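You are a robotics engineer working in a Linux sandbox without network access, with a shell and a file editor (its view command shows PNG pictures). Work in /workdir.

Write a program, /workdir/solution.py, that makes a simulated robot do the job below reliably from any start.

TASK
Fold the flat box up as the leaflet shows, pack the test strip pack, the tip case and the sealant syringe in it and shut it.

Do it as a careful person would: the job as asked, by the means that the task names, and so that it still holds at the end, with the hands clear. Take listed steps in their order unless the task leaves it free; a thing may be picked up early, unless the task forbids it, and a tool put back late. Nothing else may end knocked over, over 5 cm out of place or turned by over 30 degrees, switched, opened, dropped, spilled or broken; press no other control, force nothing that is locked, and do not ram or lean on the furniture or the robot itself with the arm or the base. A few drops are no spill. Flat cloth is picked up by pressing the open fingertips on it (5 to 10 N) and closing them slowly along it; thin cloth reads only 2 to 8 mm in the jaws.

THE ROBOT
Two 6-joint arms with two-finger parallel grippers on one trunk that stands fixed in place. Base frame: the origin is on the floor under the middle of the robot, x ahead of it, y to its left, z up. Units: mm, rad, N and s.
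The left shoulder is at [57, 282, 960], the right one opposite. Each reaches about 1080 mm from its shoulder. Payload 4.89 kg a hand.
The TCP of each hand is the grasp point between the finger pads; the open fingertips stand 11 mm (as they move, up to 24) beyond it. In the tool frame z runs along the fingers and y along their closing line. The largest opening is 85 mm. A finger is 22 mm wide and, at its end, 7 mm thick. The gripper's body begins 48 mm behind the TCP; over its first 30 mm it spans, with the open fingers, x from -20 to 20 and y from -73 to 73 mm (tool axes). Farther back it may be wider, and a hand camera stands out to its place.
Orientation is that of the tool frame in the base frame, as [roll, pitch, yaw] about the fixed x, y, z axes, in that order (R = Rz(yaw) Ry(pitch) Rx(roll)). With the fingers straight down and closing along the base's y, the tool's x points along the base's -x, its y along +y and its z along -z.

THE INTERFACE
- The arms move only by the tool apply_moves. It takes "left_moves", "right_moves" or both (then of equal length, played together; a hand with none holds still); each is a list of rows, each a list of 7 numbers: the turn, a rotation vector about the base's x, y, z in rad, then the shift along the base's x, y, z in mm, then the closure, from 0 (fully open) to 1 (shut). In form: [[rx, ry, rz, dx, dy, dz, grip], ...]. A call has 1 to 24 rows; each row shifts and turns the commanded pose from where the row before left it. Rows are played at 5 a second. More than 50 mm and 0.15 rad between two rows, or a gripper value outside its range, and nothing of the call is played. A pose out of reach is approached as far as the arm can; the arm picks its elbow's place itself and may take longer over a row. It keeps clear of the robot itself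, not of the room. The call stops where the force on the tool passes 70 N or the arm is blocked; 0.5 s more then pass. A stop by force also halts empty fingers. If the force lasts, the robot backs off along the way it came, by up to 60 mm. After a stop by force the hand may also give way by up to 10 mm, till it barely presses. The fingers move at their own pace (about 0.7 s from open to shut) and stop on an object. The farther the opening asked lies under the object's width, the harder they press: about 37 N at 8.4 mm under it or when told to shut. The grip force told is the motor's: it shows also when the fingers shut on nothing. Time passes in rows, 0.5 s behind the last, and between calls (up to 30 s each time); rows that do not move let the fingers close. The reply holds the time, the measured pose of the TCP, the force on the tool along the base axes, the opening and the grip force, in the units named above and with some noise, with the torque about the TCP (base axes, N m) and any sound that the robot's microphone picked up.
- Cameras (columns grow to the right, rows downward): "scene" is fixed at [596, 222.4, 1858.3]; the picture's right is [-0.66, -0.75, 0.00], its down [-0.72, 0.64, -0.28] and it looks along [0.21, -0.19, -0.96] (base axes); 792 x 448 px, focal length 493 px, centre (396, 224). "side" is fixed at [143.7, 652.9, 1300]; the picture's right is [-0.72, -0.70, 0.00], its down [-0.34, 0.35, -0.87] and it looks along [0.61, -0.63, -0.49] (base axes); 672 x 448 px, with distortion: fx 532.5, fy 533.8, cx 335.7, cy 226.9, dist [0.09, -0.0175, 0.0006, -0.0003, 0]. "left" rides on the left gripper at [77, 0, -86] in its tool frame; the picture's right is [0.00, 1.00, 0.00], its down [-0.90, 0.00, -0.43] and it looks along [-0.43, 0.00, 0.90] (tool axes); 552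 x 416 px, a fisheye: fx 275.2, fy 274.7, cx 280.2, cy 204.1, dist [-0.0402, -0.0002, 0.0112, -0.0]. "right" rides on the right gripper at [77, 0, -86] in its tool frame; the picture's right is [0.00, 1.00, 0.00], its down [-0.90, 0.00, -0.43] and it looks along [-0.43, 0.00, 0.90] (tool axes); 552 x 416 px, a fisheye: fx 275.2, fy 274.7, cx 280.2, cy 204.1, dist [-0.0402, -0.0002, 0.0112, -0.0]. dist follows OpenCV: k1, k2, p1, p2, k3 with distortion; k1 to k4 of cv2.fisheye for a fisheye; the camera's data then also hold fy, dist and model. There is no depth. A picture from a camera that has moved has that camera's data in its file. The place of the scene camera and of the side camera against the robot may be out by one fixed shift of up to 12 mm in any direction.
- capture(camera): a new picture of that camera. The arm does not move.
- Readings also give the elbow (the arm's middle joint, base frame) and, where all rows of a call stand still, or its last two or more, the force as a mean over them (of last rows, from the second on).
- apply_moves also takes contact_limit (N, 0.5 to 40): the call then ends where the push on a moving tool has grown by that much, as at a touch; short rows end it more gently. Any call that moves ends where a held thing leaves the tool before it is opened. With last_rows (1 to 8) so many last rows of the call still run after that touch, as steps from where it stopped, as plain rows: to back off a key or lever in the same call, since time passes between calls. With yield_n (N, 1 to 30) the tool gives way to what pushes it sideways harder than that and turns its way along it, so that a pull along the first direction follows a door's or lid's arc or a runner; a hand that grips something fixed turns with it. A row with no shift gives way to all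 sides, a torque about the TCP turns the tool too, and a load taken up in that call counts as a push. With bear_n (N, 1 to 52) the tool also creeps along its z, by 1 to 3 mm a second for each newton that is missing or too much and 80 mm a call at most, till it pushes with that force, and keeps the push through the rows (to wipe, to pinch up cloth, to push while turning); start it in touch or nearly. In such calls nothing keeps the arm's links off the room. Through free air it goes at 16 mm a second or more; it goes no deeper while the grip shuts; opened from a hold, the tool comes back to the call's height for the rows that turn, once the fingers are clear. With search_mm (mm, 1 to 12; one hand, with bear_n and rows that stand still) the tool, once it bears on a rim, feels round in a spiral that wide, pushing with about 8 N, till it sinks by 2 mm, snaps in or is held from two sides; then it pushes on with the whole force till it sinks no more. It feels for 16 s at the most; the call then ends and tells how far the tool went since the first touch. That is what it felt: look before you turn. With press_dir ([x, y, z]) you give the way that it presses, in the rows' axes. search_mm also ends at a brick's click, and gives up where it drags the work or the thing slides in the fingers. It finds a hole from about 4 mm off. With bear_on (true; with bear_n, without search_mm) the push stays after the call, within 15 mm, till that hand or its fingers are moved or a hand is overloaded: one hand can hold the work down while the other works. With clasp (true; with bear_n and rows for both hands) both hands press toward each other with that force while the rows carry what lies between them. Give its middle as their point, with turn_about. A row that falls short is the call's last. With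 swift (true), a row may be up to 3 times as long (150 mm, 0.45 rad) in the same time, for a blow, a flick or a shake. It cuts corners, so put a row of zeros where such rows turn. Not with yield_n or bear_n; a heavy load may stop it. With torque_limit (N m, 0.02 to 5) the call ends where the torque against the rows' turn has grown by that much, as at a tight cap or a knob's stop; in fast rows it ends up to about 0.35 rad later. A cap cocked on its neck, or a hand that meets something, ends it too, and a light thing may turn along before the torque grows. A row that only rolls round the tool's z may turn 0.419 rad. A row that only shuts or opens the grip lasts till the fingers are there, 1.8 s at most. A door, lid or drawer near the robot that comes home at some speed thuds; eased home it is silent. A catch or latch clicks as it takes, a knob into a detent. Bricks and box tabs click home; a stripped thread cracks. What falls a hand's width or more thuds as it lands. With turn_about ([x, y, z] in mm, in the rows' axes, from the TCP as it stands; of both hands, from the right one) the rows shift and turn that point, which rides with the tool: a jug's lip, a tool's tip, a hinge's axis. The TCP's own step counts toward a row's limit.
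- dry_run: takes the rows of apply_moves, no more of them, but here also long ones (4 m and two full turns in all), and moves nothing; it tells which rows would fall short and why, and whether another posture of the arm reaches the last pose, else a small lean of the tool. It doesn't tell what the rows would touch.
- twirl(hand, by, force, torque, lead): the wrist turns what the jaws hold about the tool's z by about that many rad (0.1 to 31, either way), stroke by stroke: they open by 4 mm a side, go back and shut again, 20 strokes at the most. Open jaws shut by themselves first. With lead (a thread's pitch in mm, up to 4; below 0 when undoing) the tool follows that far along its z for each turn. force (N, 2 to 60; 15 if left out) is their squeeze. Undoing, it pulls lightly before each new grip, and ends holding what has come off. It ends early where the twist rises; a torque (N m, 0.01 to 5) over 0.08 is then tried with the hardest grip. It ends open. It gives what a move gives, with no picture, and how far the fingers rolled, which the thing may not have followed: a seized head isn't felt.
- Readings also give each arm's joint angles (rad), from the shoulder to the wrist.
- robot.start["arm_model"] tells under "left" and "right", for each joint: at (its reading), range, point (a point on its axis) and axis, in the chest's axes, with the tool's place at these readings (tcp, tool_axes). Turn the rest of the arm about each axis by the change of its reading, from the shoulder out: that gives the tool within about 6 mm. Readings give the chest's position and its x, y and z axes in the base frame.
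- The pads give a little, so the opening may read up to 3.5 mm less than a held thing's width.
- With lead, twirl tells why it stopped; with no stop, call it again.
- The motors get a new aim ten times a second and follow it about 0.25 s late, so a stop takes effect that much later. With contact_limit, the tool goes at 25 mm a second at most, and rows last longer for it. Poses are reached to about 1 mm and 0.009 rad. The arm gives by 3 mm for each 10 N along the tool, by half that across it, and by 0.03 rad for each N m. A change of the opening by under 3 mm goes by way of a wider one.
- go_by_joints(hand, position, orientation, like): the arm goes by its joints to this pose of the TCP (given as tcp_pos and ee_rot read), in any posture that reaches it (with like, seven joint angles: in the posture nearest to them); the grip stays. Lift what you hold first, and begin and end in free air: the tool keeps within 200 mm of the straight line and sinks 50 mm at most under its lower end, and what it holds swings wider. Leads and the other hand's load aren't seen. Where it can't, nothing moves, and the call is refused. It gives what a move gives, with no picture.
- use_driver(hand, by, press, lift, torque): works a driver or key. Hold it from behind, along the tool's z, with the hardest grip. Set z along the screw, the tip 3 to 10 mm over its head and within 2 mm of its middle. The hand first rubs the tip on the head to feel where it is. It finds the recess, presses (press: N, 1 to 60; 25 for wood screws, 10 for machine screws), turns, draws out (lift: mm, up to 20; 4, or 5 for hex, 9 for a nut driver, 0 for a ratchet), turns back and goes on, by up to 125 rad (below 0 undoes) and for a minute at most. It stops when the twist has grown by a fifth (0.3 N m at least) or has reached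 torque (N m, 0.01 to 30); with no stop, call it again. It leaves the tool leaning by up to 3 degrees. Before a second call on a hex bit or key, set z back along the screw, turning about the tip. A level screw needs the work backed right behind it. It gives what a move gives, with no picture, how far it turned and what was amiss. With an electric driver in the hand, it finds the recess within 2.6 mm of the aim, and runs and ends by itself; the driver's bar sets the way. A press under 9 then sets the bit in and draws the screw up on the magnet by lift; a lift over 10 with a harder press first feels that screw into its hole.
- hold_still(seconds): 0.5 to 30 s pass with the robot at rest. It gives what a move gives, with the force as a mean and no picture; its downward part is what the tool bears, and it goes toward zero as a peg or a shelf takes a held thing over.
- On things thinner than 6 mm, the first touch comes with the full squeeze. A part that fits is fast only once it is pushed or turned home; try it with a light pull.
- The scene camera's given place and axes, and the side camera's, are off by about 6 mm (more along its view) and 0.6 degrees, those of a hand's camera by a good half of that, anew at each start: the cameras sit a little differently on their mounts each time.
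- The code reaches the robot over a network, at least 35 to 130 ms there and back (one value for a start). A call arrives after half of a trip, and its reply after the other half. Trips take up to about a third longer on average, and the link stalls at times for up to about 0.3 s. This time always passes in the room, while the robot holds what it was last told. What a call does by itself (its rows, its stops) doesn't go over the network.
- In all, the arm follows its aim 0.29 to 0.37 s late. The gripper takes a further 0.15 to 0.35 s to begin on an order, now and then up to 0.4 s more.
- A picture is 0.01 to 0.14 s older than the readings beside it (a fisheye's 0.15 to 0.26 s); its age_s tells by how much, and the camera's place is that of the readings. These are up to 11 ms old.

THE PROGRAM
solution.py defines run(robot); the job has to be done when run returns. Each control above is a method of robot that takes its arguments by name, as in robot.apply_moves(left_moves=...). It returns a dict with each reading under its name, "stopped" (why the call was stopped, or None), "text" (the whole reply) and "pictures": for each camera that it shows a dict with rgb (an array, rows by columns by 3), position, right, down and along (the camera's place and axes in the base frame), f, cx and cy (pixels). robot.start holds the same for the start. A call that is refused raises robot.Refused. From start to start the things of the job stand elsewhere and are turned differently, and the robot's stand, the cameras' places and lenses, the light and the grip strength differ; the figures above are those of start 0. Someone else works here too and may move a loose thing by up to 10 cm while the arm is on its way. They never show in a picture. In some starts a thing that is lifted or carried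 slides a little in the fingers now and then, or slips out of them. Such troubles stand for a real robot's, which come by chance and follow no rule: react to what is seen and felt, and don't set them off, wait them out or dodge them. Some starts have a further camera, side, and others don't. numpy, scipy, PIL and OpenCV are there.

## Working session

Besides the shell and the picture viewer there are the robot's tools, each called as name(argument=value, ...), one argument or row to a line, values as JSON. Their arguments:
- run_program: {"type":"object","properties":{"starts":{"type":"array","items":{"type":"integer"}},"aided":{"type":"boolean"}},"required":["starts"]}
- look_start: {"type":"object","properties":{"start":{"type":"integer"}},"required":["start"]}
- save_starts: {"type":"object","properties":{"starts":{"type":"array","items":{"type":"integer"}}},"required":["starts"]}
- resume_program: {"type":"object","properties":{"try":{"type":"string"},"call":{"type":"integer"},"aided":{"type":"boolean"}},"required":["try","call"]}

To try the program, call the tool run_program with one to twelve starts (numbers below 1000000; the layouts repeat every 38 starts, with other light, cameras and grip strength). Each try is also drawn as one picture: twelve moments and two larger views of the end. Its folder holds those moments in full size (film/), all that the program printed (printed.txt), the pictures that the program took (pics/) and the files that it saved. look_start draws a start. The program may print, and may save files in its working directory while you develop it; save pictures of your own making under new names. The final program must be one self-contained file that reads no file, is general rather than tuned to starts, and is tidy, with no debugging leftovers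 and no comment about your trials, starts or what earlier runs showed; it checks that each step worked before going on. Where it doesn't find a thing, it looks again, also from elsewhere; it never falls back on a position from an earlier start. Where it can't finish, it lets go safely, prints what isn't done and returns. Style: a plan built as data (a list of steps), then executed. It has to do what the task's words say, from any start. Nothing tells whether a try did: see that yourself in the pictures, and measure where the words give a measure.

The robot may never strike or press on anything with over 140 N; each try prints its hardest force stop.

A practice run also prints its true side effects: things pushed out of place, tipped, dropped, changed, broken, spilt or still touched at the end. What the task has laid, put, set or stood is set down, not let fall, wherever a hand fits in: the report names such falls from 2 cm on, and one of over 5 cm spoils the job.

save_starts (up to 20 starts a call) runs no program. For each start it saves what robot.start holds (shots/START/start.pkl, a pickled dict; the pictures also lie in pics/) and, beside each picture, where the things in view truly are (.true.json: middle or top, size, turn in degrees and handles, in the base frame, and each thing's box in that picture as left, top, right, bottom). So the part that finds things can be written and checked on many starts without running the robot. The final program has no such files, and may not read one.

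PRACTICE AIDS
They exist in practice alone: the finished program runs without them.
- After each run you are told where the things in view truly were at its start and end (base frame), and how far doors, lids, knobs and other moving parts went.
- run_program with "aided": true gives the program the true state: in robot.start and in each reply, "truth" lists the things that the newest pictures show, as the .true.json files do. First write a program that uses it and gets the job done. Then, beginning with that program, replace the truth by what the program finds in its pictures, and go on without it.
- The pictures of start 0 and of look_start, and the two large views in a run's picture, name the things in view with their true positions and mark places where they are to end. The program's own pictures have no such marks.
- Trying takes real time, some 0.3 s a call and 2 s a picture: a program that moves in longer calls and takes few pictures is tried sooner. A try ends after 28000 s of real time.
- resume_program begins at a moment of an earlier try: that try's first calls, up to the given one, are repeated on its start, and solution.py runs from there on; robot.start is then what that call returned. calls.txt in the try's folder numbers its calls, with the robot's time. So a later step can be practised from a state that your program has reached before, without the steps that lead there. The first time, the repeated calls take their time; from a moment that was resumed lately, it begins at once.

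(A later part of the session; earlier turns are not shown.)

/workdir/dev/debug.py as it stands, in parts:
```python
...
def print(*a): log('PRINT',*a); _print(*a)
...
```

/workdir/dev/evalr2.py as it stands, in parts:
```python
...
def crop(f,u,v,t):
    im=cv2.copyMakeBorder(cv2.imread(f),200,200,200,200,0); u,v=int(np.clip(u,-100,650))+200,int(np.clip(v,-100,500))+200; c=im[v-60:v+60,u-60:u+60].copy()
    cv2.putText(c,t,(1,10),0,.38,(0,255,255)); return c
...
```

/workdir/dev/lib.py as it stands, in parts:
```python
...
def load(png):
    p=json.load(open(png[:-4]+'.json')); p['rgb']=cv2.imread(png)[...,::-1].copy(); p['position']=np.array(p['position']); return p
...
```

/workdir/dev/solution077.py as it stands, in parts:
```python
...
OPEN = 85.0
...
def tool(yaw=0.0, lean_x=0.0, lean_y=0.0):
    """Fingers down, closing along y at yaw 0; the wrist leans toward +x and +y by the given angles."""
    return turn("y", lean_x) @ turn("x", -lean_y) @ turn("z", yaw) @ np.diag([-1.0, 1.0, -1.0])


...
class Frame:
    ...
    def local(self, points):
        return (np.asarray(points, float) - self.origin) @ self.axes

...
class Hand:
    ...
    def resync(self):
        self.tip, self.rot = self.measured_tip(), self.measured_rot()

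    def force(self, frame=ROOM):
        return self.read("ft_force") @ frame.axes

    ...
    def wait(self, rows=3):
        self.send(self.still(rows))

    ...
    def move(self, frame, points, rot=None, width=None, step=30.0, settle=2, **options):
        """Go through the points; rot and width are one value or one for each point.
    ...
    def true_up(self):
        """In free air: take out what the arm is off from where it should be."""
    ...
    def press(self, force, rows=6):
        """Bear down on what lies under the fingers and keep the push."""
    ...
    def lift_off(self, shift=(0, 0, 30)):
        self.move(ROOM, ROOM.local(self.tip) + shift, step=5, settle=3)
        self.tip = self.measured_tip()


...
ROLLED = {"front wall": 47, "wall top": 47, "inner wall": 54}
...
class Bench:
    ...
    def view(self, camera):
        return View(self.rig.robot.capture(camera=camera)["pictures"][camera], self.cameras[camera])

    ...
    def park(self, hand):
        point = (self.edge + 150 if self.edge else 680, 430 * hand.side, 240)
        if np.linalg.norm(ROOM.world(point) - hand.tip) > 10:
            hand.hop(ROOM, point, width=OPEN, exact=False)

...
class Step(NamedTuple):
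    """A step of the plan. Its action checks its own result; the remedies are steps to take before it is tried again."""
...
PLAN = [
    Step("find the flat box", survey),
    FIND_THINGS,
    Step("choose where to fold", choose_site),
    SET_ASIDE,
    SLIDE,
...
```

```bash
cd /workdir && W=110 dev/st 063_start101 9 '.' | sed -n 25,75p; for r in 057 063 065 066 067 068; do W=100 dev/st $r 9 'click'; done | grep -v "^==" | cut -c1-100
```

```text
#270 629s r 26,87,63 F -1,0,3 w86 LS=60 
#271 631s r 16,88,58 F 0,-0,2 w86 LS=70 
#272 633s r 8,88,53 F 1,0,2 w86 LS=78 
#273 635s r 0,88,46 F 0,-0,3 w86 LS=86 
#274 637s r -0,88,44 F -1,0,7 w86 LS=88 
#275 639s l -96,-49,22 F 0,-1,0 w30 box=(615,89,741,179,0) RS=92 LS=91 
#276 640s l -96,-50,107 F -0,0,0 w30 
#277 643s l -100,-150,105 F -1,-1,-0 w30 
#278 644s l -101,-149,197 F 0,-0,-0 w30 
#279 648s l 40,-127,198 F 1,0,1 w85 
#280 cap left 
ANG near side 93.0
ANG far side 91.0
#281 650s l 1,-204,106 F -0,1,0 w0 
#282 654s l 1,-205,39 F -0,-0,1 w0 
#283 655s l -0,-206,41 F -0,0,-1 w0 
#284 656s l -0,-205,40 F 0,1,0 w0 
#285 662s l -2,-100,92 F 1,-0,0 w0 IW=3 WT=15 FW=84 
#286 667s l -1,-69,84 F -1,-2,1 w0 box=(615,89,742,179,1) IW=12 WT=32 FW=90 
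#287 672s l -0,-57,68 F -1,-4,3 w0 box=(615,88,741,179,0) WT=59 
#288 673s l -0,-61,67 F 1,1,4 w12 IW=10 WT=62 
#289 675s l -1,-67,68 F 1,1,4 w24 
#290 676s l -0,-74,69 F -0,1,2 w37 
#291 678s l -1,-79,68 F -1,1,4 w49 IW=8 
#292 681s l -1,-80,41 F -1,0,5 w49 WT=72 IW=44 
#293 684s l -1,-83,17 F 1,2,3 w49 WT=98 IW=46 
#294 685s l -1,-78,15 F -0,1,2 w37 IW=49 
#295 688s l 0,-79,15 F 0,-4,4 w31 box=(616,85,742,179,0) IW=59 RBE=94 LBE=94 
#296 690s l -1,-79,15 F -0,5,3 w30 box=(615,86,742,179,1) IW=61 WT=96 
#297 692s l -1,-83,15 F 0,-2,2 w21 box=(615,88,741,179,0) IW=87 WT=79 LBE=91 
#298 694s l -2,-84,16 F -2,1,4 w14 box=(615,87,741,179,0) IW=100 WT=73 
#299 696s l -1,-85,15 F -2,3,4 w13 IW=103 WT=71 
#300 698s l -1,-85,15 F -1,-1,4 w13 
#301 701s l 0,-79,14 F 1,-1,-0 w29 box=(616,83,742,179,0) IW=90 WT=73 RBE=96 LBE=96 
#302 703s l 0,-82,14 F 0,-3,3 w15 box=(616,81,742,179,0) IW=110 WT=70 RBE=98 LBE=98 
#303 705s l -1,-82,14 F 0,4,1 w12 box=(615,82,741,179,0) RBE=96 LBE=96 
#304 707s l -1,-84,14 F 1,3,0 w9 box=(615,84,741,179,0) RBE=94 LBE=93 
#305 709s l -1,-87,13 F 0,3,0 w11 box=(615,88,741,179,0) RBE=91 LBE=90 
#306 711s l -1,-86,14 F 1,-4,0 w9 box=(615,86,742,179,0) IW=107 WT=74 
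#307 715s l -1,-85,14 F 0,-3,0 w9 LBE=92 
#308 717s l -2,-84,15 F 0,-1,-0 w30 box=(615,86,741,179,0) IW=104 RBE=93 
#309 718s l -2,-83,73 F 0,0,0 w30 
#310 722s l -1,-84,75 F -0,-0,-0 w0 
#311 724s l -2,-84,63 F 0,-0,1 w0 WT=76 
#312 725s l -0,-85,64 F 0,0,0 w0 
#313 727s l 0,-85,57 F 0,-0,0 w0 
#314 732s l 1,-84,53 F -8,2,34 w0 WT=91 IW=88 !! heard: click, click
#315 734s l 1,-84,53 F -1,-1,34 w0 
#316 736s l -2,-86,67 F -1,0,0 w0 
#317 739s r -0,88,64 F -0,-1,0 w85 RBE=91 LBE=90 RS=89 LS=89 
#318 741s r 0,87,239 F -0,-0,-1 w85 
#338 794s r 0,-82,53 F -7,1,33 w0 WT=92 IW=88 !! heard: click, click
#306 709s r 0,-85,53 F -9,2,36 w0 WT=92 IW=87 !! heard: click, click
#326 768s r 1,-85,53 F -4,1,34 w0 WT=92 IW=88 !! heard: click, click
#309 774s r 1,-85,53 F -9,-0,34 w0 box=(711,-87,741,0,0) WT=92 IW=88 !! heard: click, click
#324 790s r 0,-86,53 F -7,-1,35 w0 box=(661,-41,741,-1,0) WT=91 IW=88 !! heard: click, click
#316 767s r 1,-85,53 F -9,-0,34 w0 WT=92 IW=87 !! heard: click, click
#300 726s r 0,-86,53 F -9,0,35 w0 WT=92 IW=88 !! heard: click, click
#309 732s l -0,-84,53 F -9,1,35 w0 WT=92 IW=87 !! heard: click, click
#314 732s l 1,-84,53 F -8,2,34 w0 WT=91 IW=88 !! heard: click, click
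#292 689s r -0,-85,53 F -7,0,34 w0 box=(616,-69,741,0,0) WT=91 IW=88 !! heard: click, click
#310 743s r 0,-83,53 F -7,1,35 w0 box=(616,-108,741,1,0) WT=91 IW=88 !! heard: click, click
#307 715s r 0,-84,53 F -10,-1,35 w0 box=(666,-88,741,1,0) WT=91 IW=88 !! heard: click, click
#276 684s r 0,-85,53 F -8,0,35 w0 WT=92 IW=88 !! heard: click, click
#329 817s r 1,-83,53 F -7,0,34 w0 WT=92 IW=87 !! heard: click, click
#306 720s r 0,-85,53 F -7,1,34 w0 WT=91 IW=88 !! heard: click, click
#279 683s r -0,-85,53 F -8,-0,36 w0 WT=92 IW=87 !! heard: click, click
#326 0s r 42,-21,240 F 1,0,-1 w85 !! click
#327 0s r 39,-411,240 F 1,0,-1 w85 !! click
#328 0s l -0,70,100 F 1,0,-0 w85 !! click
#329 0s l -0,70,9 F 1,0,-0 w85 !! click
#330 0s l -0,70,2 F 1,0,-0 w85 !! click
#331 0s l -0,70,2 F 1,0,-0 w85 !! click
#332 0s r 40,-160,200 F 1,0,-1 w85 !! click
#337 0s r -115,-50,100 F 1,0,-1 w56 !! click
#338 0s r -115,-50,24 F 1,0,-1 w56 !! click
#339 0s r -82,-50,24 F 1,0,-1 w56 !! click
#340 0s r -96,-50,24 F 1,0,-1 w10 !! click
#341 0s r -96,-50,24 F 1,0,-1 w10 !! click
#342 0s l -0,70,32 F 1,0,-0 w85 !! click
#343 0s l -0,70,100 F 1,0,-0 w85 !! click
#344 0s l 35,88,100 F 1,0,-0 w85 !! click
#345 0s l 35,88,77 F 1,0,-0 w85 !! click
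#346 0s l 35,88,65 F 1,0,-0 w85 !! click
#347 0s l 25,88,61 F 1,0,-0 w85 !! click
#348 0s l 15,88,57 F 1,0,-0 w85 !! click
#349 0s l 7,88,51 F 1,0,-0 w85 !! click
#350 0s l -1,88,45 F 1,0,-0 w85 !! click
#351 0s l -1,88,45 F 1,0,-0 w85 !! click
#352 0s r -96,-50,24 F 1,0,-1 w30 !! click
#353 0s r -96,-50,108 F 1,0,-1 w30 !! click
#354 0s r -100,-150,108 F 1,0,-1 w30 !! click
#355 0s r -100,-150,200 F 1,0,-1 w30 !! click
#356 0s r 40,-130,200 F 1,0,-1 w85 !! click
#360 0s r 0,-206,108 F 1,0,-1 w10 !! click
#361 0s r 0,-206,41 F 1,0,-1 w10 !! click
#362 0s r 0,-100,92 F 1,0,-1 w10 !! click
#363 0s r 0,-69,85 F 1,0,-1 w10 !! click
#364 0s r 0,-58,67 F 1,0,-1 w10 !! click
#365 0s r 0,-64,67 F 1,0,-1 w12 !! click
#366 0s r 0,-70,67 F 1,0,-1 w24 !! click
#367 0s r 0,-76,67 F 1,0,-1 w36 !! click
#368 0s r 0,-82,67 F 1,0,-1 w48 !! click
#369 0s r 0,-82,40 F 1,0,-1 w48 !! click
#370 0s r 0,-85,15 F 1,0,-1 w48 !! click
#371 0s r 0,-79,14 F 1,0,-1 w36 !! click
#372 0s r 0,-80,14 F 1,0,-1 w28 !! click
#373 0s r 0,-84,14 F 1,0,-1 w10 !! click
#374 0s r 0,-85,14 F 1,0,-1 w10 !! click
#375 0s r 0,-86,14 F 1,0,-1 w10 !! click
#376 0s r 0,-87,14 F 1,0,-1 w10 !! click
#377 0s r 0,-86,14 F 1,0,-1 w10 !! click
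#378 0s r 0,-86,14 F 1,0,-1 w10 !! click
#379 0s r 0,-86,15 F 1,0,-1 w30 !! click
#380 0s r 0,-86,75 F 1,0,-1 w30 !! click
#381 0s r 0,-86,75 F 1,0,-1 w10 !! click
#382 0s r 0,-86,64 F 1,0,-1 w10 !! click
#383 0s r 0,-86,55 F 1,0,-1 w10 !! click
#384 0s r 0,-86,55 F 1,0,-1 w10 !! click
#385 0s r 0,-86,85 F 1,0,-1 w10 !! click
#386 0s l -1,88,75 F 1,0,-0 w85 !! click
#387 0s l -1,88,240 F 1,0,-0 w85 !! click
#388 0s l 37,449,240 F 1,0,-0 w85 !! click
#389 0s r 0,-86,200 F 1,0,-1 w10 !! click
#390 0s r -0,45,200 F 1,0,-1 w85 !! click
#410 0s r 40,-0,200 F 1,0,-1 w85 !! click
#426 0s l 32,444,240 F 1,0,-0 w85 !! click
#427 0s l 32,444,270 F 1,0,-0 w85 !! click
#428 0s r 39,-5,200 F 1,0,-1 w85 !! click
#429 0s r 39,-5,230 F 1,0,-1 w85 !! click
#430 0s l 32,444,240 F 1,0,-0 w85 !! click
#431 0s r 39,-5,240 F 1,0,-1 w85 !! click
#432 0s r 42,-416,240 F 1,0,-1 w85 !! click
#433 0s l 0,70,100 F 1,0,-0 w85 !! click
#434 0s l 0,70,9 F 1,0,-0 w85 !! click
#435 0s l 0,70,2 F 1,0,-0 w85 !! click
#436 0s l 0,70,2 F 1,0,-0 w85 !! click
#437 0s r 40,-160,200 F 1,0,-1 w85 !! click
#442 0s r -115,-50,100 F 1,0,-1 w56 !! click
#443 0s r -115,-50,24 F 1,0,-1 w56 !! click
#444 0s r -82,-50,24 F 1,0,-1 w56 !! click
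#445 0s r -96,-50,24 F 1,0,-1 w10 !! click
#446 0s r -96,-50,24 F 1,0,-1 w10 !! click
#447 0s l 0,70,32 F 1,0,-0 w85 !! click
#448 0s l 0,70,100 F 1,0,-0 w85 !! click
#449 0s l 30,88,100 F 1,0,-0 w85 !! click
#450 0s l 30,88,75 F 1,0,-0 w85 !! click
#451 0s l 30,88,63 F 1,0,-0 w85 !! click
#452 0s l 22,88,60 F 1,0,-0 w85 !! click
#453 0s l 14,88,56 F 1,0,-0 w85 !! click
#454 0s l 6,88,51 F 1,0,-0 w85 !! click
#455 0s l -1,88,45 F 1,0,-0 w85 !! click
#456 0s l -1,88,45 F 1,0,-0 w85 !! click
#457 0s r -96,-50,24 F 1,0,-1 w30 !! click
#458 0s r -96,-50,108 F 1,0,-1 w30 !! click
#459 0s r -100,-150,108 F 1,0,-1 w30 !! click
#460 0s r -100,-150,200 F 1,0,-1 w30 !! click
#461 0s r 40,-130,200 F 1,0,-1 w85 !! click
#457 0s l -1,88,45 F 1,0,-0 w85 !! click
#458 0s l -1,88,75 F 1,0,-0 w85 !! click
#459 0s r 40,-130,200 F 1,0,-1 w85 !! click
#460 0s r 40,-130,230 F 1,0,-1 w85 !! click
#461 0s l -1,88,240 F 1,0,-0 w85 !! click
#462 0s l 32,444,240 F 1,0,-0 w85 !! click
#463 0s r 40,-130,240 F 1,0,-1 w85 !! click
#464 0s r 42,-416,240 F 1,0,-1 w85 !! click
#465 0s l 0,70,100 F 1,0,-0 w85 !! click
#466 0s l 0,70,9 F 1,0,-0 w85 !! click
#467 0s l 0,70,2 F 1,0,-0 w85 !! click
#468 0s l 0,70,2 F 1,0,-0 w85 !! click
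#469 0s r 40,-160,200 F 1,0,-1 w85 !! click
#406 943s r 0,-85,53 F -7,-1,32 w0 WT=91 IW=88 !! heard: click, click
#491 1130s r 1,-86,53 F -9,0,35 w0 WT=91 IW=88 !! heard: click, clickawk: fatal: cannot open file `/workdir/runs/065_start108/log.txt' for reading: No such file or directory
awk: fatal: cannot open file `/workdir/runs/065_start109/log.txt' for reading: No such file or directory
awk: fatal: cannot open file `/workdir/runs/065_start110/log.txt' for reading: No such file or directory
awk: fatal: cannot open file `/workdir/runs/065_start112/log.txt' for reading: No such file or directory
awk: fatal: cannot open file `/workdir/runs/065_start2031/log.txt' for reading: No such file or directory
awk: fatal: cannot open file `/workdir/runs/065_start40213/log.txt' for reading: No such file or directory
awk: fatal: cannot open file `/workdir/runs/065_start5417/log.txt' for reading: No such file or directory
awk: fatal: cannot open file `/workdir/runs/065_start77780/log.txt' for reading: No such file or directory
```

```bash
cd /workdir && cat > /tmp/x.txt <<'E'
_ps=pin_sides
def pin_sides(bench):
    global pin_sides; pin_sides=_ps
    bench.front.width=0; bench.front.resync(); bench.rear.width=OPEN; bench.rear.resync(); bench.angles.update(ROLLED)
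TRIES=1
E
X="$(cat /tmp/x.txt)" dev/mk 077_start7725 9 9
```

```text
/workdir/runs/077_start7725 call 274
```

resume_program(
  try="077_start7725",
  call=340,
  aided=true,
)

```text
start 7725: the program ran to its end; ended at 990 s after 91 calls; force stops 0; side effects: none; picture: runs/081_start7725/film.png
truly, at the start (base frame, mm): flat box middle [732.0, 67.0, 741.0], turned 22.0 degrees; test strip pack middle [727.0, 541.0, 749.0], turned -67.0 degrees; flat box inside top [732.0, 68.0, 743.0], turned 22.0 degrees; tip case middle [869.0, -220.0, 750.0], turned 119.0 degrees; sealant syringe middle [667.0, -239.0, 750.0], turned 26.0 degrees; flat box left front ear middle [663.0, -88.0, 741.0], turned to -0.0 degrees (shut 90.0, open 0.0); flat box inner wall middle [797.0, -95.0, 741.0], turned to -0.0 degrees (shut 90.0, open 0.0); flat box wall top middle [787.0, -69.0, 741.0], turned to -0.0 degrees (shut 90.0, open 0.0); flat box left lid wing middle [541.0, 241.0, 741.0], turned to 0.0 degrees (shut 90.0, open 0.0); flat box front wall middle [776.0, -42.0, 741.0], turned to -0.0 degrees (shut 90.0, open 0.0); flat box left back ear middle [575.0, 130.0, 741.0], turned to 0.0 degrees (shut 90.0, open 0.0); flat box left side middle [619.0, 21.0, 741.0], turned to 0.0 degrees (shut 90.0, open 0.0); flat box lid middle [647.0, 280.0, 741.0], turned to 0.0 degrees (shut 90.0, open 0.0); flat box back wall middle [688.0, 176.0, 741.0], turned to -0.0 degrees (shut 90.0, open 0.0); flat box lid flap middle [606.0, 379.0, 741.0], turned to 0.0 degrees (shut 90.0, open 0.0); flat box right front ear middle [889.0, 3.0, 741.0], turned to -0.0 degrees (shut 90.0, open 0.0)
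truly, at the end (base frame, mm): flat box middle [677.0, -71.0, 741.0], turned 5.0 degrees; test strip pack middle [727.0, 541.0, 749.0], turned -67.0 degrees; flat box inside top [677.0, -70.0, 743.0], turned 5.0 degrees; tip case middle [796.0, -305.0, 750.0], turned -180.0 degrees; sealant syringe middle [666.0, -305.0, 750.0], turned 90.0 degrees; flat box lid flap middle [650.0, 260.0, 786.0], turned to 1.2 degrees (shut 90.0, open 0.0); flat box inner wall middle [687.0, -201.0, 795.0], turned to 74.1 degrees (shut 90.0, open 0.0); flat box front wall middle [686.0, -185.0, 755.0], turned to 31.0 degrees (shut 90.0, open 0.0); flat box right lid wing middle [770.0, 167.0, 765.0], turned to 0.1 degrees (shut 90.0, open 0.0); flat box left front ear middle [593.0, -167.0, 780.0], turned to 90.0 degrees (shut 90.0, open 0.0); flat box right front ear middle [776.0, -152.0, 780.0], turned to 89.2 degrees (shut 90.0, open 0.0); flat box lid middle [659.0, 155.0, 764.0], turned to 5.2 degrees (shut 90.0, open 0.0); flat box left lid wing middle [547.0, 149.0, 765.0], turned to 0.1 degrees (shut 90.0, open 0.0); flat box left side middle [564.0, -81.0, 761.0], turned to 49.0 degrees (shut 90.0, open 0.0); flat box right side middle [790.0, -62.0, 761.0], turned to 48.0 degrees (shut 90.0, open 0.0)
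truly, parts that move: flat box left front ear turns from 90 (shut) to 0 (open) degrees: -0 at the start, -0 to 90.9 on the way, 90 at the end; flat box inner wall turns from 90 (shut) to 0 (open) degrees: -0 at the start, -0 to 124.7 on the way, 74.1 at the end; flat box wall top turns from 90 (shut) to 0 (open) degrees: -0 at the start, -5.1 to 63.7 on the way, 10.3 at the end; flat box left lid wing turns from 90 (shut) to 0 (open) degrees: 0 at the start, 0 to 0.2 on the way, 0.1 at the end; flat box front wall turns from 90 (shut) to 0 (open) degrees: -0 at the start, -0 to 90.5 on the way, 31 at the end; flat box left back ear turns from 90 (shut) to 0 (open) degrees: 0 at the start, 0 to 107.5 on the way, 73.4 at the end; flat box left side turns from 90 (shut) to 0 (open) degrees: 0 at the start, 0 to 92 on the way, 49 at the end; flat box lid turns from 90 (shut) to 0 (open) degrees: 0 at the start, -0.1 to 22.8 on the way, 5.2 at the end
roll the front wall over into its slots: a side is not held upright
Not done: roll the front wall over into its slots; fold up the lid's wings and flap; fold up the back wall; pack the test strip pack; pack the tip case; pack the sealant syringe; shut the lid
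```

```bash
cd /workdir && cat runs/081*/log.txt | cut -c1-130 | head -70
```

```text
start  box=(662,-16,741,0,0) pack=(727,541,749,-67,0) case=(796,-305,750,-180,0) syringe=(666,-305,750,90,0) IW=66 WT=49 LBE=94 RB
STEP 9 roll the front wall over into its slots call 274 edge 548.75
#275 791s r -3,-86,130 F -0,-0,-0 w0 
#276 795s r 0,-125,131 F 1,0,-1 w85 
#277 799s r 0,-124,66 F 1,1,0 w85 
#278 804s r -0,-60,66 F 0,-3,1 w85 FW=83 
#279 805s r -0,-66,60 F 1,-2,-0 w70 box=(662,-15,741,0,0) LBE=96 
#280 807s r -0,-72,55 F 1,-2,-1 w54 box=(662,-15,742,0,0) FW=81 
#281 810s r 0,-73,46 F 0,-2,-1 w49 FW=77 RBE=96 
#282 813s r 0,-78,42 F 1,6,8 w50 box=(662,-15,741,0,0) IW=80 WT=43 FW=75 
#283 815s r 0,-76,32 F -10,13,37 w51 IW=115 WT=14 FW=82 
#284 817s r 0,-80,14 F 1,0,1 w36 box=(662,-17,741,0,0) IW=100 FW=88 WT=54 LBE=94 RBE=93 
#285 819s r -0,-82,14 F 1,-2,-0 w29 box=(662,-17,742,0,0) IW=103 FW=90 WT=59 
#286 821s r 0,-84,16 F 0,-4,5 w14 box=(662,-14,742,0,1) IW=116 WT=64 LBE=97 RBE=96 
#287 823s r 1,-83,15 F -1,5,2 w11 box=(662,-14,742,0,0) IW=119 WT=60 
#288 826s r 0,-86,14 F 0,3,2 w9 box=(662,-17,741,0,0) LBE=94 RBE=93 
#289 828s r 0,-89,14 F -2,0,-2 w10 box=(662,-20,741,0,0) LBE=90 RBE=90 
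#290 830s r 1,-86,14 F -1,-3,-0 w9 box=(662,-18,742,0,0) WT=62 LBE=92 RBE=92 
#291 833s r 0,-86,14 F -0,0,1 w9 box=(662,-17,742,0,0) IW=117 
#292 836s r 0,-86,15 F 1,2,2 w30 box=(662,-17,741,0,0) IW=101 
#293 838s r 0,-84,199 F -0,-0,-1 w30 box=(662,-20,741,0,0) LBE=90 RBE=90 IW=71 WT=46 
#294 839s r 40,-129,198 F 0,-0,-0 w85 
#295 cap right 
ANG near side 92.0
ANG far side 92.0
ANG front wall 48.0
#296 842s r -1,-125,129 F 0,0,0 w85 FW=52 
#297 846s r -1,-125,66 F -1,-0,0 w85 
#298 847s r 1,-124,64 F 1,-1,-0 w85 
#299 848s r -1,-124,65 F -0,0,0 w85 
#300 853s r -0,-60,66 F 1,-3,-0 w85 box=(662,-20,742,0,0) FW=90 
#301 854s r -0,-65,61 F 1,-2,-1 w70 box=(662,-17,742,0,0) FW=86 LBE=93 RBE=92 
#302 856s r -0,-71,56 F -1,-2,1 w55 box=(662,-16,741,0,0) FW=84 RBE=94 
#303 859s r -1,-70,46 F 1,-1,1 w49 box=(662,-15,742,0,0) FW=82 LBE=95 
#304 861s r -1,-77,41 F -1,4,6 w50 box=(662,-15,741,0,0) IW=84 WT=40 FW=76 
#305 864s r -1,-83,14 F -1,2,1 w48 box=(662,-18,741,0,0) IW=101 FW=87 WT=48 LBE=93 RBE=92 
#306 866s r -1,-79,13 F 1,0,0 w36 box=(662,-21,741,0,0) IW=97 WT=51 LBE=90 RBE=89 
#307 868s r -1,-81,14 F -0,-5,1 w29 box=(662,-18,743,0,1) IW=105 FW=90 WT=56 LBE=93 RBE=92 
#308 870s r -0,-81,15 F -3,2,5 w14 box=(662,-11,743,0,1) IW=117 WT=63 LBE=100 RBE=99 
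#309 872s r -0,-81,14 F -1,5,4 w10 box=(662,-12,743,0,1) IW=120 WT=60 
#310 874s r -0,-86,12 F -1,2,-3 w9 box=(662,-17,742,0,0) LBE=94 RBE=93 
#311 876s r 1,-88,12 F -2,-1,-4 w10 box=(663,-19,742,0,0) LBE=91 RBE=90 
#312 878s r 0,-86,13 F 0,0,-3 w9 box=(663,-17,742,0,1) LBE=93 RBE=92 
#313 882s r 0,-86,13 F -0,-1,-2 w9 box=(663,-18,742,0,1) 
#314 884s r 0,-85,14 F -1,1,2 w30 box=(663,-18,741,0,0) IW=102 FW=88 
#315 886s r 1,-86,200 F -0,-0,-1 w30 box=(662,-21,741,0,0) LBE=89 RBE=89 IW=72 WT=44 
#316 888s r 39,-130,199 F 0,-0,-1 w85 
#317 cap right 
ANG near side 92.0
ANG far side 91.0
ANG front wall 48.0
#318 891s r -1,-125,129 F -1,-0,-0 w85 FW=52 
#319 895s r -1,-123,65 F 0,-1,0 w85 
#320 896s r -0,-124,65 F -0,-0,-1 w85 
#321 901s r -0,-60,65 F -0,-3,1 w85 FW=90 
#322 902s r 1,-66,60 F -1,-1,-1 w70 box=(662,-17,742,0,0) FW=83 LBE=93 RBE=93 
#323 904s r 1,-72,55 F -0,-2,0 w55 box=(662,-16,742,0,0) 
#324 906s r 1,-72,46 F -0,-1,-1 w49 FW=80 
#325 909s r -0,-78,41 F -0,3,9 w49 box=(662,-16,741,0,0) IW=87 WT=37 FW=76 
#326 913s r 0,-85,15 F 1,0,1 w48 box=(663,-27,741,0,0) FW=82 WT=46 LBE=83 RBE=83 
#327 915s r -0,-82,14 F 0,-3,-0 w48 box=(663,-20,743,0,1) IW=124 FW=76 WT=-4 LBE=90 RBE=91 
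#328 917s r 0,-82,13 F 1,-1,0 w54 box=(663,-16,745,0,2) BW=2 LBE=95 RBE=96 
#329 919s r -0,-84,13 F -2,1,-0 w54 box=(663,-17,745,0,2) RBE=94 
#330 921s r -0,-85,13 F -0,4,1 w50 box=(663,-22,744,0,2) LBE=89 RBE=90 
#331 923s r 0,-88,13 F -1,-1,0 w50 box=(663,-25,743,0,1) FW=74 LBE=86 RBE=87 
#332 925s r 1,-88,14 F -1,-0,0 w50 box=(664,-25,743,1,1) FW=71 
#333 927s r 1,-89,14 F -2,-3,2 w51 box=(664,-24,744,0,2) 
#334 929s r -0,-82,14 F 1,-3,1 w54 box=(663,-17,745,0,2) FW=78 LBE=94 RBE=94 
#335 931s r -0,-85,13 F 0,-1,-2 w55 FW=76 
#336 934s r -1,-86,13 F -1,-3,-1 w49 box=(663,-12,745,0,2) FW=69 IW=115 LBE=99 RBE=98 
```

```bash
cd /workdir && sed -n '355,359p' runs/081*/calls.txt; cat > /tmp/x.txt <<'E'
def part(bench):
    hand,box=bench.front,bench.box
    hand.width=0; hand.resync(); bench.rear.width=OPEN; bench.rear.resync()
    wall=box.local(hand.tip)[1]
    for w in (7,5,3):
        hand.move(box,(0,wall,14),width=12,settle=3)
        hand.move(box,(0,wall,30),step=4)
        hand.move(box,(0,wall,30),width=w,settle=3)
        for z in (26,22,18,14,10):
            hand.move(box,(0,wall,z),step=2)
            if hand.force()[2]>45: break
        if bench.rig.heard_click: break
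    hand.move(box,(0,wall,15),width=30,settle=4)
    hand.move(box,(0,wall,100),settle=20)
PLAN[9]=Step(PLAN[9].title,part); TRIES=1
E
X="$(cat /tmp/x.txt)" dev/mk 077_start7725 9 9
```

```text
355 827.5 s apply_moves
356 829.5 s apply_moves
357 833.2 s apply_moves
358 835.6 s apply_moves
359 837.7 s apply_moves/workdir/runs/077_start7725 call 274
```

resume_program(
  try="081_start7725",
  call=357,
  aided=true,
)

```text
start 7725: the program ran to its end; ended at 885 s after 26 calls; force stops 0; side effects: kit box right back ear is still touched; kit box left back ear is still touched; picture: runs/082_start7725/film.png
truly, at the start (base frame, mm): flat box middle [732.0, 67.0, 741.0], turned 22.0 degrees; test strip pack middle [727.0, 541.0, 749.0], turned -67.0 degrees; flat box inside top [732.0, 68.0, 743.0], turned 22.0 degrees; tip case middle [869.0, -220.0, 750.0], turned 119.0 degrees; sealant syringe middle [667.0, -239.0, 750.0], turned 26.0 degrees; flat box left front ear middle [663.0, -88.0, 741.0], turned to -0.0 degrees (shut 90.0, open 0.0); flat box inner wall middle [797.0, -95.0, 741.0], turned to -0.0 degrees (shut 90.0, open 0.0); flat box wall top middle [787.0, -69.0, 741.0], turned to -0.0 degrees (shut 90.0, open 0.0); flat box left lid wing middle [541.0, 241.0, 741.0], turned to 0.0 degrees (shut 90.0, open 0.0); flat box front wall middle [776.0, -42.0, 741.0], turned to -0.0 degrees (shut 90.0, open 0.0); flat box left back ear middle [575.0, 130.0, 741.0], turned to 0.0 degrees (shut 90.0, open 0.0); flat box left side middle [619.0, 21.0, 741.0], turned to 0.0 degrees (shut 90.0, open 0.0); flat box lid middle [647.0, 280.0, 741.0], turned to 0.0 degrees (shut 90.0, open 0.0); flat box back wall middle [688.0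, 176.0, 741.0], turned to -0.0 degrees (shut 90.0, open 0.0); flat box lid flap middle [606.0, 379.0, 741.0], turned to 0.0 degrees (shut 90.0, open 0.0); flat box right front ear middle [889.0, 3.0, 741.0], turned to -0.0 degrees (shut 90.0, open 0.0)
truly, at the end (base frame, mm): flat box middle [662.0, -21.0, 741.0], turned 0.0 degrees; test strip pack middle [727.0, 541.0, 749.0], turned -67.0 degrees; flat box inside top [662.0, -19.0, 743.0], turned 0.0 degrees; tip case middle [796.0, -305.0, 750.0], turned -180.0 degrees; sealant syringe middle [666.0, -305.0, 750.0], turned 90.0 degrees; flat box back wall middle [662.0, 97.0, 741.0], turned to 0.0 degrees (shut 90.0, open 0.0); flat box left back ear middle [595.0, 68.0, 766.0], turned to 89.5 degrees (shut 90.0, open 0.0); flat box right back ear middle [729.0, 68.0, 766.0], turned to 88.9 degrees (shut 90.0, open 0.0); flat box inner wall middle [661.0, -118.0, 793.0], turned to 71.0 degrees (shut 90.0, open 0.0); flat box wall top middle [661.0, -143.0, 785.0], turned to 45.5 degrees (shut 90.0, open 0.0); flat box front wall middle [661.0, -128.0, 762.0], turned to 52.2 degrees (shut 90.0, open 0.0); flat box left front ear middle [595.0, -109.0, 766.0], turned to 89.4 degrees (shut 90.0, open 0.0); flat box left side middle [566.0, -20.0, 767.0], turned to 91.9 degrees (shut 90.0, open 0.0); flat box right side middle [757.0, -21.0, 767.0], turned to 91.9 degrees (shut 90.0, open 0.0); flat box lid middle [663.0, 209.0, 741.0], turned to -0.0 degrees (shut 90.0, open 0.0); flat box left lid wing middle [551.0, 212.0, 742.0], turned to 0.1 degrees (shut 90.0, open 0.0)
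truly, parts that move: flat box left front ear turns from 90 (shut) to 0 (open) degrees: -0 at the start, -0 to 90 on the way, 89.4 at the end; flat box inner wall turns from 90 (shut) to 0 (open) degrees: -0 at the start, -0 to 119.6 on the way, 71 at the end; flat box wall top turns from 90 (shut) to 0 (open) degrees: -0 at the start, -0 to 70.5 on the way, 45.5 at the end; flat box left lid wing turns from 90 (shut) to 0 (open) degrees: 0 at the start, 0 to 0.2 on the way, 0.1 at the end; flat box front wall turns from 90 (shut) to 0 (open) degrees: -0 at the start, -0 to 90.5 on the way, 52.2 at the end; flat box left back ear turns from 90 (shut) to 0 (open) degrees: 0 at the start, 0 to 97 on the way, 89.5 at the end; flat box left side turns from 90 (shut) to 0 (open) degrees: 0 at the start, 0 to 92 on the way, 91.9 at the end; flat box lid turns from 90 (shut) to 0 (open) degrees: 0 at the start, -0.1 to 0 on the way, -0 at the end
The box is folded, packed and shut.
```

```bash
cd /workdir && cat runs/082*/log.txt | cut -c1-170 | head -70
```

```text
start  box=(662,-17,742,0,0) pack=(727,541,749,-67,0) case=(796,-305,750,-180,0) syringe=(666,-305,750,90,0) IW=117 FW=90 WT=62 LFE=90 LBE=93 RBE=92 LS=92 RS=92
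STEP 9 roll the front wall over into its slots call 274 edge 548.75
#275 835s r -0,-86,14 F 0,2,-0 w12 box=(662,-18,741,0,0) IW=113 
#276 837s r 0,-85,29 F 1,2,-2 w12 box=(662,-20,749,0,5) WT=64 BW=5 
#277 840s r -0,-86,29 F -0,2,-0 w11 
#278 841s r -0,-87,26 F -1,-2,0 w11 box=(662,-20,747,0,4) WT=66 
#279 843s r -1,-87,22 F 2,-2,1 w10 box=(662,-20,746,0,3) WT=68 BW=3 
#280 844s r -0,-87,19 F 0,0,-0 w10 box=(662,-19,744,0,2) 
#281 846s r -0,-87,15 F 2,-2,-1 w9 box=(662,-19,742,0,0) BW=0 
#282 848s r -1,-87,14 F 1,-2,5 w9 box=(662,-19,741,0,0) IW=111 
#283 849s r -1,-86,15 F -1,2,-1 w12 box=(662,-19,742,0,0) IW=108 
#284 852s r -0,-86,30 F 1,1,-0 w13 box=(662,-20,749,0,5) BW=5 
#285 854s r -1,-87,28 F 1,-3,-0 w11 IW=110 
#286 856s r -1,-87,25 F 0,-2,-0 w11 box=(662,-20,747,0,4) WT=70 
#287 858s r -1,-87,22 F 1,-3,0 w10 box=(662,-19,746,0,3) BW=3 
#288 860s r -1,-87,18 F 1,-2,-0 w9 box=(662,-19,744,0,1) BW=1 
#289 861s r 0,-86,16 F -1,-4,0 w9 box=(662,-18,742,0,1) 
#290 863s r -0,-86,14 F -2,-3,5 w9 box=(662,-17,741,0,0) 
#291 864s r -1,-86,14 F -0,3,0 w13 IW=108 
#292 866s r -0,-86,30 F 0,3,-2 w13 box=(662,-20,750,0,5) BW=5 
#293 869s r -1,-87,29 F -0,-1,0 w11 box=(662,-20,749,0,5) IW=110 
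#294 870s r -0,-87,25 F -1,-0,-0 w10 box=(662,-19,747,0,4) 
#295 872s r -0,-87,22 F -1,-1,0 w10 box=(662,-19,746,0,3) BW=3 
#296 874s r -1,-87,18 F 1,-1,1 w9 box=(662,-19,744,0,1) BW=1 
#297 876s r -0,-87,15 F -0,-2,-0 w9 box=(662,-18,742,0,0) 
#298 877s r -0,-87,14 F -1,-2,6 w9 box=(662,-18,741,0,0) 
#299 879s r -1,-87,16 F 0,3,-1 w30 box=(662,-18,742,0,0) IW=97 FW=88 WT=66 
#300 885s r -3,-88,100 F 0,-1,1 w30 box=(662,-21,741,0,0) LBE=90 RBE=89 IW=71 WT=46 FW=52 
PRINT The box is folded, packed and shut.
```

```bash
cd /workdir && cat > /tmp/x.txt <<'E'
def part(bench):
    hand,box=bench.front,bench.box
    hand.width=0; hand.resync(); bench.rear.width=OPEN; bench.rear.resync()
    wall=box.local(hand.tip)[1]
    for z in (11,8,5,2):
        hand.move(box,(0,wall,z),step=2)
    for w in (4,7,10,13):
        hand.move(box,(0,wall,2),width=w,settle=6)
    hand.move(box,(0,wall,15),width=30,settle=4)
    hand.move(box,(0,wall,100),settle=20)
PLAN[9]=Step(PLAN[9].title,part); TRIES=1
E
X="$(cat /tmp/x.txt)" dev/mk 077_start7725 9 9
```

```text
/workdir/runs/077_start7725 call 274
```

resume_program(
  try="081_start7725",
  call=357,
  aided=true,
)

```text
start 7725: the program ran to its end; ended at 857 s after 10 calls; force stops 0; side effects: kit box right back ear is still touched; kit box left back ear is still touched; picture: runs/083_start7725/film.png
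truly, at the start (base frame, mm): flat box middle [732.0, 67.0, 741.0], turned 22.0 degrees; test strip pack middle [727.0, 541.0, 749.0], turned -67.0 degrees; flat box inside top [732.0, 68.0, 743.0], turned 22.0 degrees; tip case middle [869.0, -220.0, 750.0], turned 119.0 degrees; sealant syringe middle [667.0, -239.0, 750.0], turned 26.0 degrees; flat box left front ear middle [663.0, -88.0, 741.0], turned to -0.0 degrees (shut 90.0, open 0.0); flat box inner wall middle [797.0, -95.0, 741.0], turned to -0.0 degrees (shut 90.0, open 0.0); flat box wall top middle [787.0, -69.0, 741.0], turned to -0.0 degrees (shut 90.0, open 0.0); flat box left lid wing middle [541.0, 241.0, 741.0], turned to 0.0 degrees (shut 90.0, open 0.0); flat box front wall middle [776.0, -42.0, 741.0], turned to -0.0 degrees (shut 90.0, open 0.0); flat box left back ear middle [575.0, 130.0, 741.0], turned to 0.0 degrees (shut 90.0, open 0.0); flat box left side middle [619.0, 21.0, 741.0], turned to 0.0 degrees (shut 90.0, open 0.0); flat box lid middle [647.0, 280.0, 741.0], turned to 0.0 degrees (shut 90.0, open 0.0); flat box back wall middle [688.0, 176.0, 741.0], turned to -0.0 degrees (shut 90.0, open 0.0); flat box lid flap middle [606.0, 379.0, 741.0], turned to 0.0 degrees (shut 90.0, open 0.0); flat box right front ear middle [889.0, 3.0, 741.0], turned to -0.0 degrees (shut 90.0, open 0.0)
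truly, at the end (base frame, mm): flat box middle [662.0, -20.0, 741.0], turned -1.0 degrees; test strip pack middle [727.0, 541.0, 749.0], turned -67.0 degrees; flat box inside top [662.0, -18.0, 743.0], turned -1.0 degrees; tip case middle [796.0, -305.0, 750.0], turned -180.0 degrees; sealant syringe middle [666.0, -305.0, 750.0], turned 90.0 degrees; flat box back wall middle [663.0, 98.0, 741.0], turned to 0.1 degrees (shut 90.0, open 0.0); flat box left back ear middle [595.0, 69.0, 766.0], turned to 90.7 degrees (shut 90.0, open 0.0); flat box right back ear middle [729.0, 68.0, 766.0], turned to 89.7 degrees (shut 90.0, open 0.0); flat box inner wall middle [661.0, -117.0, 793.0], turned to 71.0 degrees (shut 90.0, open 0.0); flat box wall top middle [660.0, -142.0, 785.0], turned to 45.5 degrees (shut 90.0, open 0.0); flat box front wall middle [661.0, -127.0, 762.0], turned to 52.2 degrees (shut 90.0, open 0.0); flat box left side middle [566.0, -19.0, 767.0], turned to 92.0 degrees (shut 90.0, open 0.0); flat box right side middle [757.0, -21.0, 767.0], turned to 92.0 degrees (shut 90.0, open 0.0); flat box lid middle [664.0, 210.0, 741.0], turned to -0.0 degrees (shut 90.0, open 0.0); flat box left lid wing middle [552.0, 214.0, 742.0], turned to 0.1 degrees (shut 90.0, open 0.0); flat box right lid wing middle [776.0, 212.0, 742.0], turned to 0.1 degrees (shut 90.0, open 0.0)
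truly, parts that move: flat box left front ear turns from 90 (shut) to 0 (open) degrees: -0 at the start, -0 to -0 on the way, -0 at the end; flat box inner wall turns from 90 (shut) to 0 (open) degrees: -0 at the start, -0 to 117.3 on the way, 71 at the end; flat box wall top turns from 90 (shut) to 0 (open) degrees: -0 at the start, -0 to 68.8 on the way, 45.5 at the end; flat box left lid wing turns from 90 (shut) to 0 (open) degrees: 0 at the start, 0 to 0.1 on the way, 0.1 at the end; flat box front wall turns from 90 (shut) to 0 (open) degrees: -0 at the start, -0 to 90.4 on the way, 52.2 at the end; flat box left back ear turns from 90 (shut) to 0 (open) degrees: 0 at the start, 0 to 93.2 on the way, 90.7 at the end; flat box left side turns from 90 (shut) to 0 (open) degrees: 0 at the start, 0 to 92 on the way, 92 at the end; flat box lid turns from 90 (shut) to 0 (open) degrees: 0 at the start, -0.1 to 0 on the way, -0 at the end
The box is folded, packed and shut.
```

```bash
cd /workdir && cat runs/083*/log.txt | cut -c1-170 | head -70
```

```text
start  box=(662,-17,742,0,0) pack=(727,541,749,-67,0) case=(796,-305,750,-180,0) syringe=(666,-305,750,90,0) IW=117 FW=90 WT=62 LBE=93 RBE=92 LS=92 RS=92
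STEP 9 roll the front wall over into its slots call 274 edge 548.75
#275 835s r 0,-86,14 F 1,-1,8 w9 box=(662,-17,741,0,0) 
#276 836s r 0,-86,14 F -4,-2,15 w9 
#277 838s r 0,-86,13 F -6,-3,21 w9 
#278 840s r 0,-86,13 F -6,-3,24 w9 WT=64 
#279 843s r 0,-86,13 F -6,-3,23 w9 IW=115 
#280 846s r 1,-86,7 F 1,1,11 w9 IW=112 WT=68 
#281 848s r 1,-86,7 F -1,2,-1 w10 box=(662,-17,742,0,0) IW=110 
#282 850s r 1,-86,7 F 1,2,-1 w14 IW=108 
#283 852s r -0,-86,15 F 1,2,-1 w31 box=(662,-18,743,0,1) IW=98 WT=66 
#284 857s r -1,-86,100 F -0,0,0 w30 box=(662,-20,741,-1,0) LBE=91 RBE=90 IW=71 WT=46 FW=52 
PRINT The box is folded, packed and shut.
```

```bash
cd /workdir && cat > /tmp/x.txt <<'E'
def part(bench):
    hand,rear,box=bench.front,bench.rear,bench.box
    hand.width=0; hand.resync(); rear.width=OPEN; rear.resync()
    wall=box.local(hand.tip)[1]
    rear.lift_off()
    rear.move(box,[(0,88,100),(75,60,100)],width=[OPEN,0])
    rear.move(box,(75,10,100),tool(-90,0,30))
    rear.move(box,(75,wall-8,75),step=15)
    rear.true_up()
    bench.view('scene'); bench.view('side'); bench.view(rear.name)
    rear.move(box,(75,wall-8,61),step=2)
    rear.press(35,rows=22)
    hand.wait()
    rear.lift_off()
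    hand.move(box,(0,wall,15),width=30,settle=4)
    bench.park(rear)
    hand.move(box,(0,wall,100),settle=20)
PLAN[9]=Step(PLAN[9].title,part); TRIES=1
E
X="$(cat /tmp/x.txt)" dev/mk 077_start7725 9 9
```

```text
/workdir/runs/077_start7725 call 274
```

resume_program(
  try="081_start7725",
  call=357,
  aided=true,
)

```text
start 7725: the program ran to its end; ended at 851 s after 12 calls; force stops 0; side effects: kit box front is still touched; kit box inner is still touched; picture: runs/084_start7725/film.png
truly, at the start (base frame, mm): flat box middle [732.0, 67.0, 741.0], turned 22.0 degrees; test strip pack middle [727.0, 541.0, 749.0], turned -67.0 degrees; flat box inside top [732.0, 68.0, 743.0], turned 22.0 degrees; tip case middle [869.0, -220.0, 750.0], turned 119.0 degrees; sealant syringe middle [667.0, -239.0, 750.0], turned 26.0 degrees; flat box left front ear middle [663.0, -88.0, 741.0], turned to -0.0 degrees (shut 90.0, open 0.0); flat box inner wall middle [797.0, -95.0, 741.0], turned to -0.0 degrees (shut 90.0, open 0.0); flat box wall top middle [787.0, -69.0, 741.0], turned to -0.0 degrees (shut 90.0, open 0.0); flat box left lid wing middle [541.0, 241.0, 741.0], turned to 0.0 degrees (shut 90.0, open 0.0); flat box front wall middle [776.0, -42.0, 741.0], turned to -0.0 degrees (shut 90.0, open 0.0); flat box left back ear middle [575.0, 130.0, 741.0], turned to 0.0 degrees (shut 90.0, open 0.0); flat box left side middle [619.0, 21.0, 741.0], turned to 0.0 degrees (shut 90.0, open 0.0); flat box lid middle [647.0, 280.0, 741.0], turned to 0.0 degrees (shut 90.0, open 0.0); flat box back wall middle [688.0, 176.0, 741.0], turned to -0.0 degrees (shut 90.0, open 0.0); flat box lid flap middle [606.0, 379.0, 741.0], turned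 to 0.0 degrees (shut 90.0, open 0.0); flat box right front ear middle [889.0, 3.0, 741.0], turned to -0.0 degrees (shut 90.0, open 0.0)
truly, at the end (base frame, mm): flat box middle [664.0, -21.0, 745.0], turned -1.0 degrees; test strip pack middle [727.0, 541.0, 749.0], turned -67.0 degrees; flat box inside top [664.0, -19.0, 747.0], turned -1.0 degrees; tip case middle [796.0, -305.0, 750.0], turned -180.0 degrees; sealant syringe middle [666.0, -305.0, 750.0], turned 90.0 degrees; flat box inner wall middle [662.0, -107.0, 771.0], turned to 117.0 degrees (shut 90.0, open 0.0); flat box front wall middle [662.0, -113.0, 767.0], turned to 90.4 degrees (shut 90.0, open 0.0); flat box wall top middle [662.0, -111.0, 794.0], turned to 62.8 degrees (shut 90.0, open 0.0); flat box right side middle [759.0, -24.0, 771.0], turned to 91.3 degrees (shut 90.0, open 0.0); flat box left side middle [568.0, -20.0, 771.0], turned to 91.3 degrees (shut 90.0, open 0.0); flat box right back ear middle [733.0, 65.0, 774.0], turned to 89.8 degrees (shut 90.0, open 0.0); flat box left back ear middle [598.0, 67.0, 774.0], turned to 91.7 degrees (shut 90.0, open 0.0); flat box back wall middle [666.0, 96.0, 749.0], turned to -2.2 degrees (shut 90.0, open 0.0); flat box lid middle [669.0, 208.0, 748.0], turned to -1.0 degrees (shut 90.0, open 0.0); flat box right lid wing middle [781.0, 209.0, 748.0], turned to 0.1 degrees (shut 90.0, open 0.0); flat box left lid wing middle [557.0, 214.0, 748.0], turned to 0.1 degrees (shut 90.0, open 0.0)
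truly, parts that move: flat box left front ear turns from 90 (shut) to 0 (open) degrees: -0 at the start, -0 to -0 on the way, -0 at the end; flat box inner wall turns from 90 (shut) to 0 (open) degrees: -0 at the start, -0 to 117.3 on the way, 117 at the end; flat box wall top turns from 90 (shut) to 0 (open) degrees: -0 at the start, -0 to 62.8 on the way, 62.8 at the end; flat box left lid wing turns from 90 (shut) to 0 (open) degrees: 0 at the start, 0 to 0.1 on the way, 0.1 at the end; flat box front wall turns from 90 (shut) to 0 (open) degrees: -0 at the start, -0 to 90.4 on the way, 90.4 at the end; flat box left back ear turns from 90 (shut) to 0 (open) degrees: 0 at the start, 0 to 92.7 on the way, 91.7 at the end; flat box left side turns from 90 (shut) to 0 (open) degrees: 0 at the start, 0 to 91.8 on the way, 91.3 at the end; flat box lid turns from 90 (shut) to 0 (open) degrees: 0 at the start, -1 to 0.1 on the way, -1 at the end
CRASH
```

```bash
cd /workdir && cat runs/084*/log.txt | cut -c1-200 | head -70; ls runs/084*/pics | grep png
```

```text
start  box=(662,-17,742,0,0) pack=(727,541,749,-67,0) case=(796,-305,750,-180,0) syringe=(666,-305,750,90,0) IW=117 FW=90 WT=62 LBE=93 RBE=92 LS=92 RS=92
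STEP 9 roll the front wall over into its slots call 274 edge 548.75
#275 834s l -1,88,40 F -1,-1,8 w87 RBE=90 !! stopped in row 4 (left hand): the held thing left the tool; the commanded pose is now the measured one
#276 836s l -0,88,40 F 1,-0,7 w87 box=(662,-17,741,0,0) 
#277 837s l -0,88,46 F 1,-1,-1 w85 box=(662,-17,742,0,0) !! stopped in row 5 (left hand): the held thing left the tool; the commanded pose is now the measured one
#278 839s l -0,88,46 F -1,1,-0 w85 
#279 841s l 0,87,61 F -1,-0,-1 w85 
#280 843s l 76,61,100 F 0,-0,-1 w0 
#281 845s l 75,11,101 F -0,-0,0 w0 
#282 848s l 77,-90,79 F -2,12,7 w0 box=(664,-20,744,-1,2) BW=-2 
#283 849s l 76,-92,77 F 3,17,10 w0 box=(664,-21,745,-1,2) 
#284 850s l 75,-94,71 F 3,19,3 w0 
#285 cap scene 
#286 cap side 
CRASH =   File "solution.py", line 1422, in part |     bench.view('scene'); bench.view('side'); bench.view(rear.name) |                          ~~~~~~~~~~^^^^^^^^ |   File "solution.py", line 625, in
PRINT CRASH
423_scene.png
424_side.png
```

```bash
cd /workdir && python3 -c "
from PIL import Image
a=Image.open('runs/084_start7725/pics/423_scene.png').convert('RGB').crop((200,100,600,448)); b=Image.open('runs/084_start7725/pics/424_side.png').convert('RGB')
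o=Image.new('RGB',(1072,448)); o.paste(a,(0,0)); o.paste(b,(400,0)); o.save('/tmp/m.png')"; python3 - <<'E'
import pickle,numpy as np
s=pickle.load(open('/workdir/shots/0/start.pkl','rb'))
m=s['arm_model']['right']
print(m if not isinstance(m,dict) else {k:v for k,v in m.items()})
E
```

```text
{'at': [-0.07069, -0.04189, 0.0, 1.92178, 1.87989, 1.5708, -0.07086], 'range': [[-2.96706, 2.96706], [-1.65806, 1.95477], [0.0, 0.0], [0.03491, 2.86234], [-1.15192, 4.76475], [-2.96706, 2.96706], [-3.05433, 3.05433]], 'point': [[60.0, -420.0, 0.0], [69.8, -282.3, 0.0], [69.8, -282.3, 0.0], [42.7, -411.8, 424.6], [415.2, -438.2, 305.4], [424.2, -311.5, 305.4], [523.9, -318.5, 205.4]], 'axis': [[0.0, 0.0, 1.0], [0.0707, 0.9975, 0.0], [0.0, 0.0, 0.0], [0.0707, 0.9975, 0.0], [-0.0707, -0.9975, 0.0], [-0.9975, 0.0707, 0.0], [0.0001, 0.0, -1.0]], 'slides': [False, False, False, False, False, False, False], 'tcp': [523.9, -318.5, 63.3], 'tool_axes': [[-1.0, -0.0001, -0.0001], [-0.0001, 1.0, 0.0], [0.0001, 0.0, -1.0]]}
```

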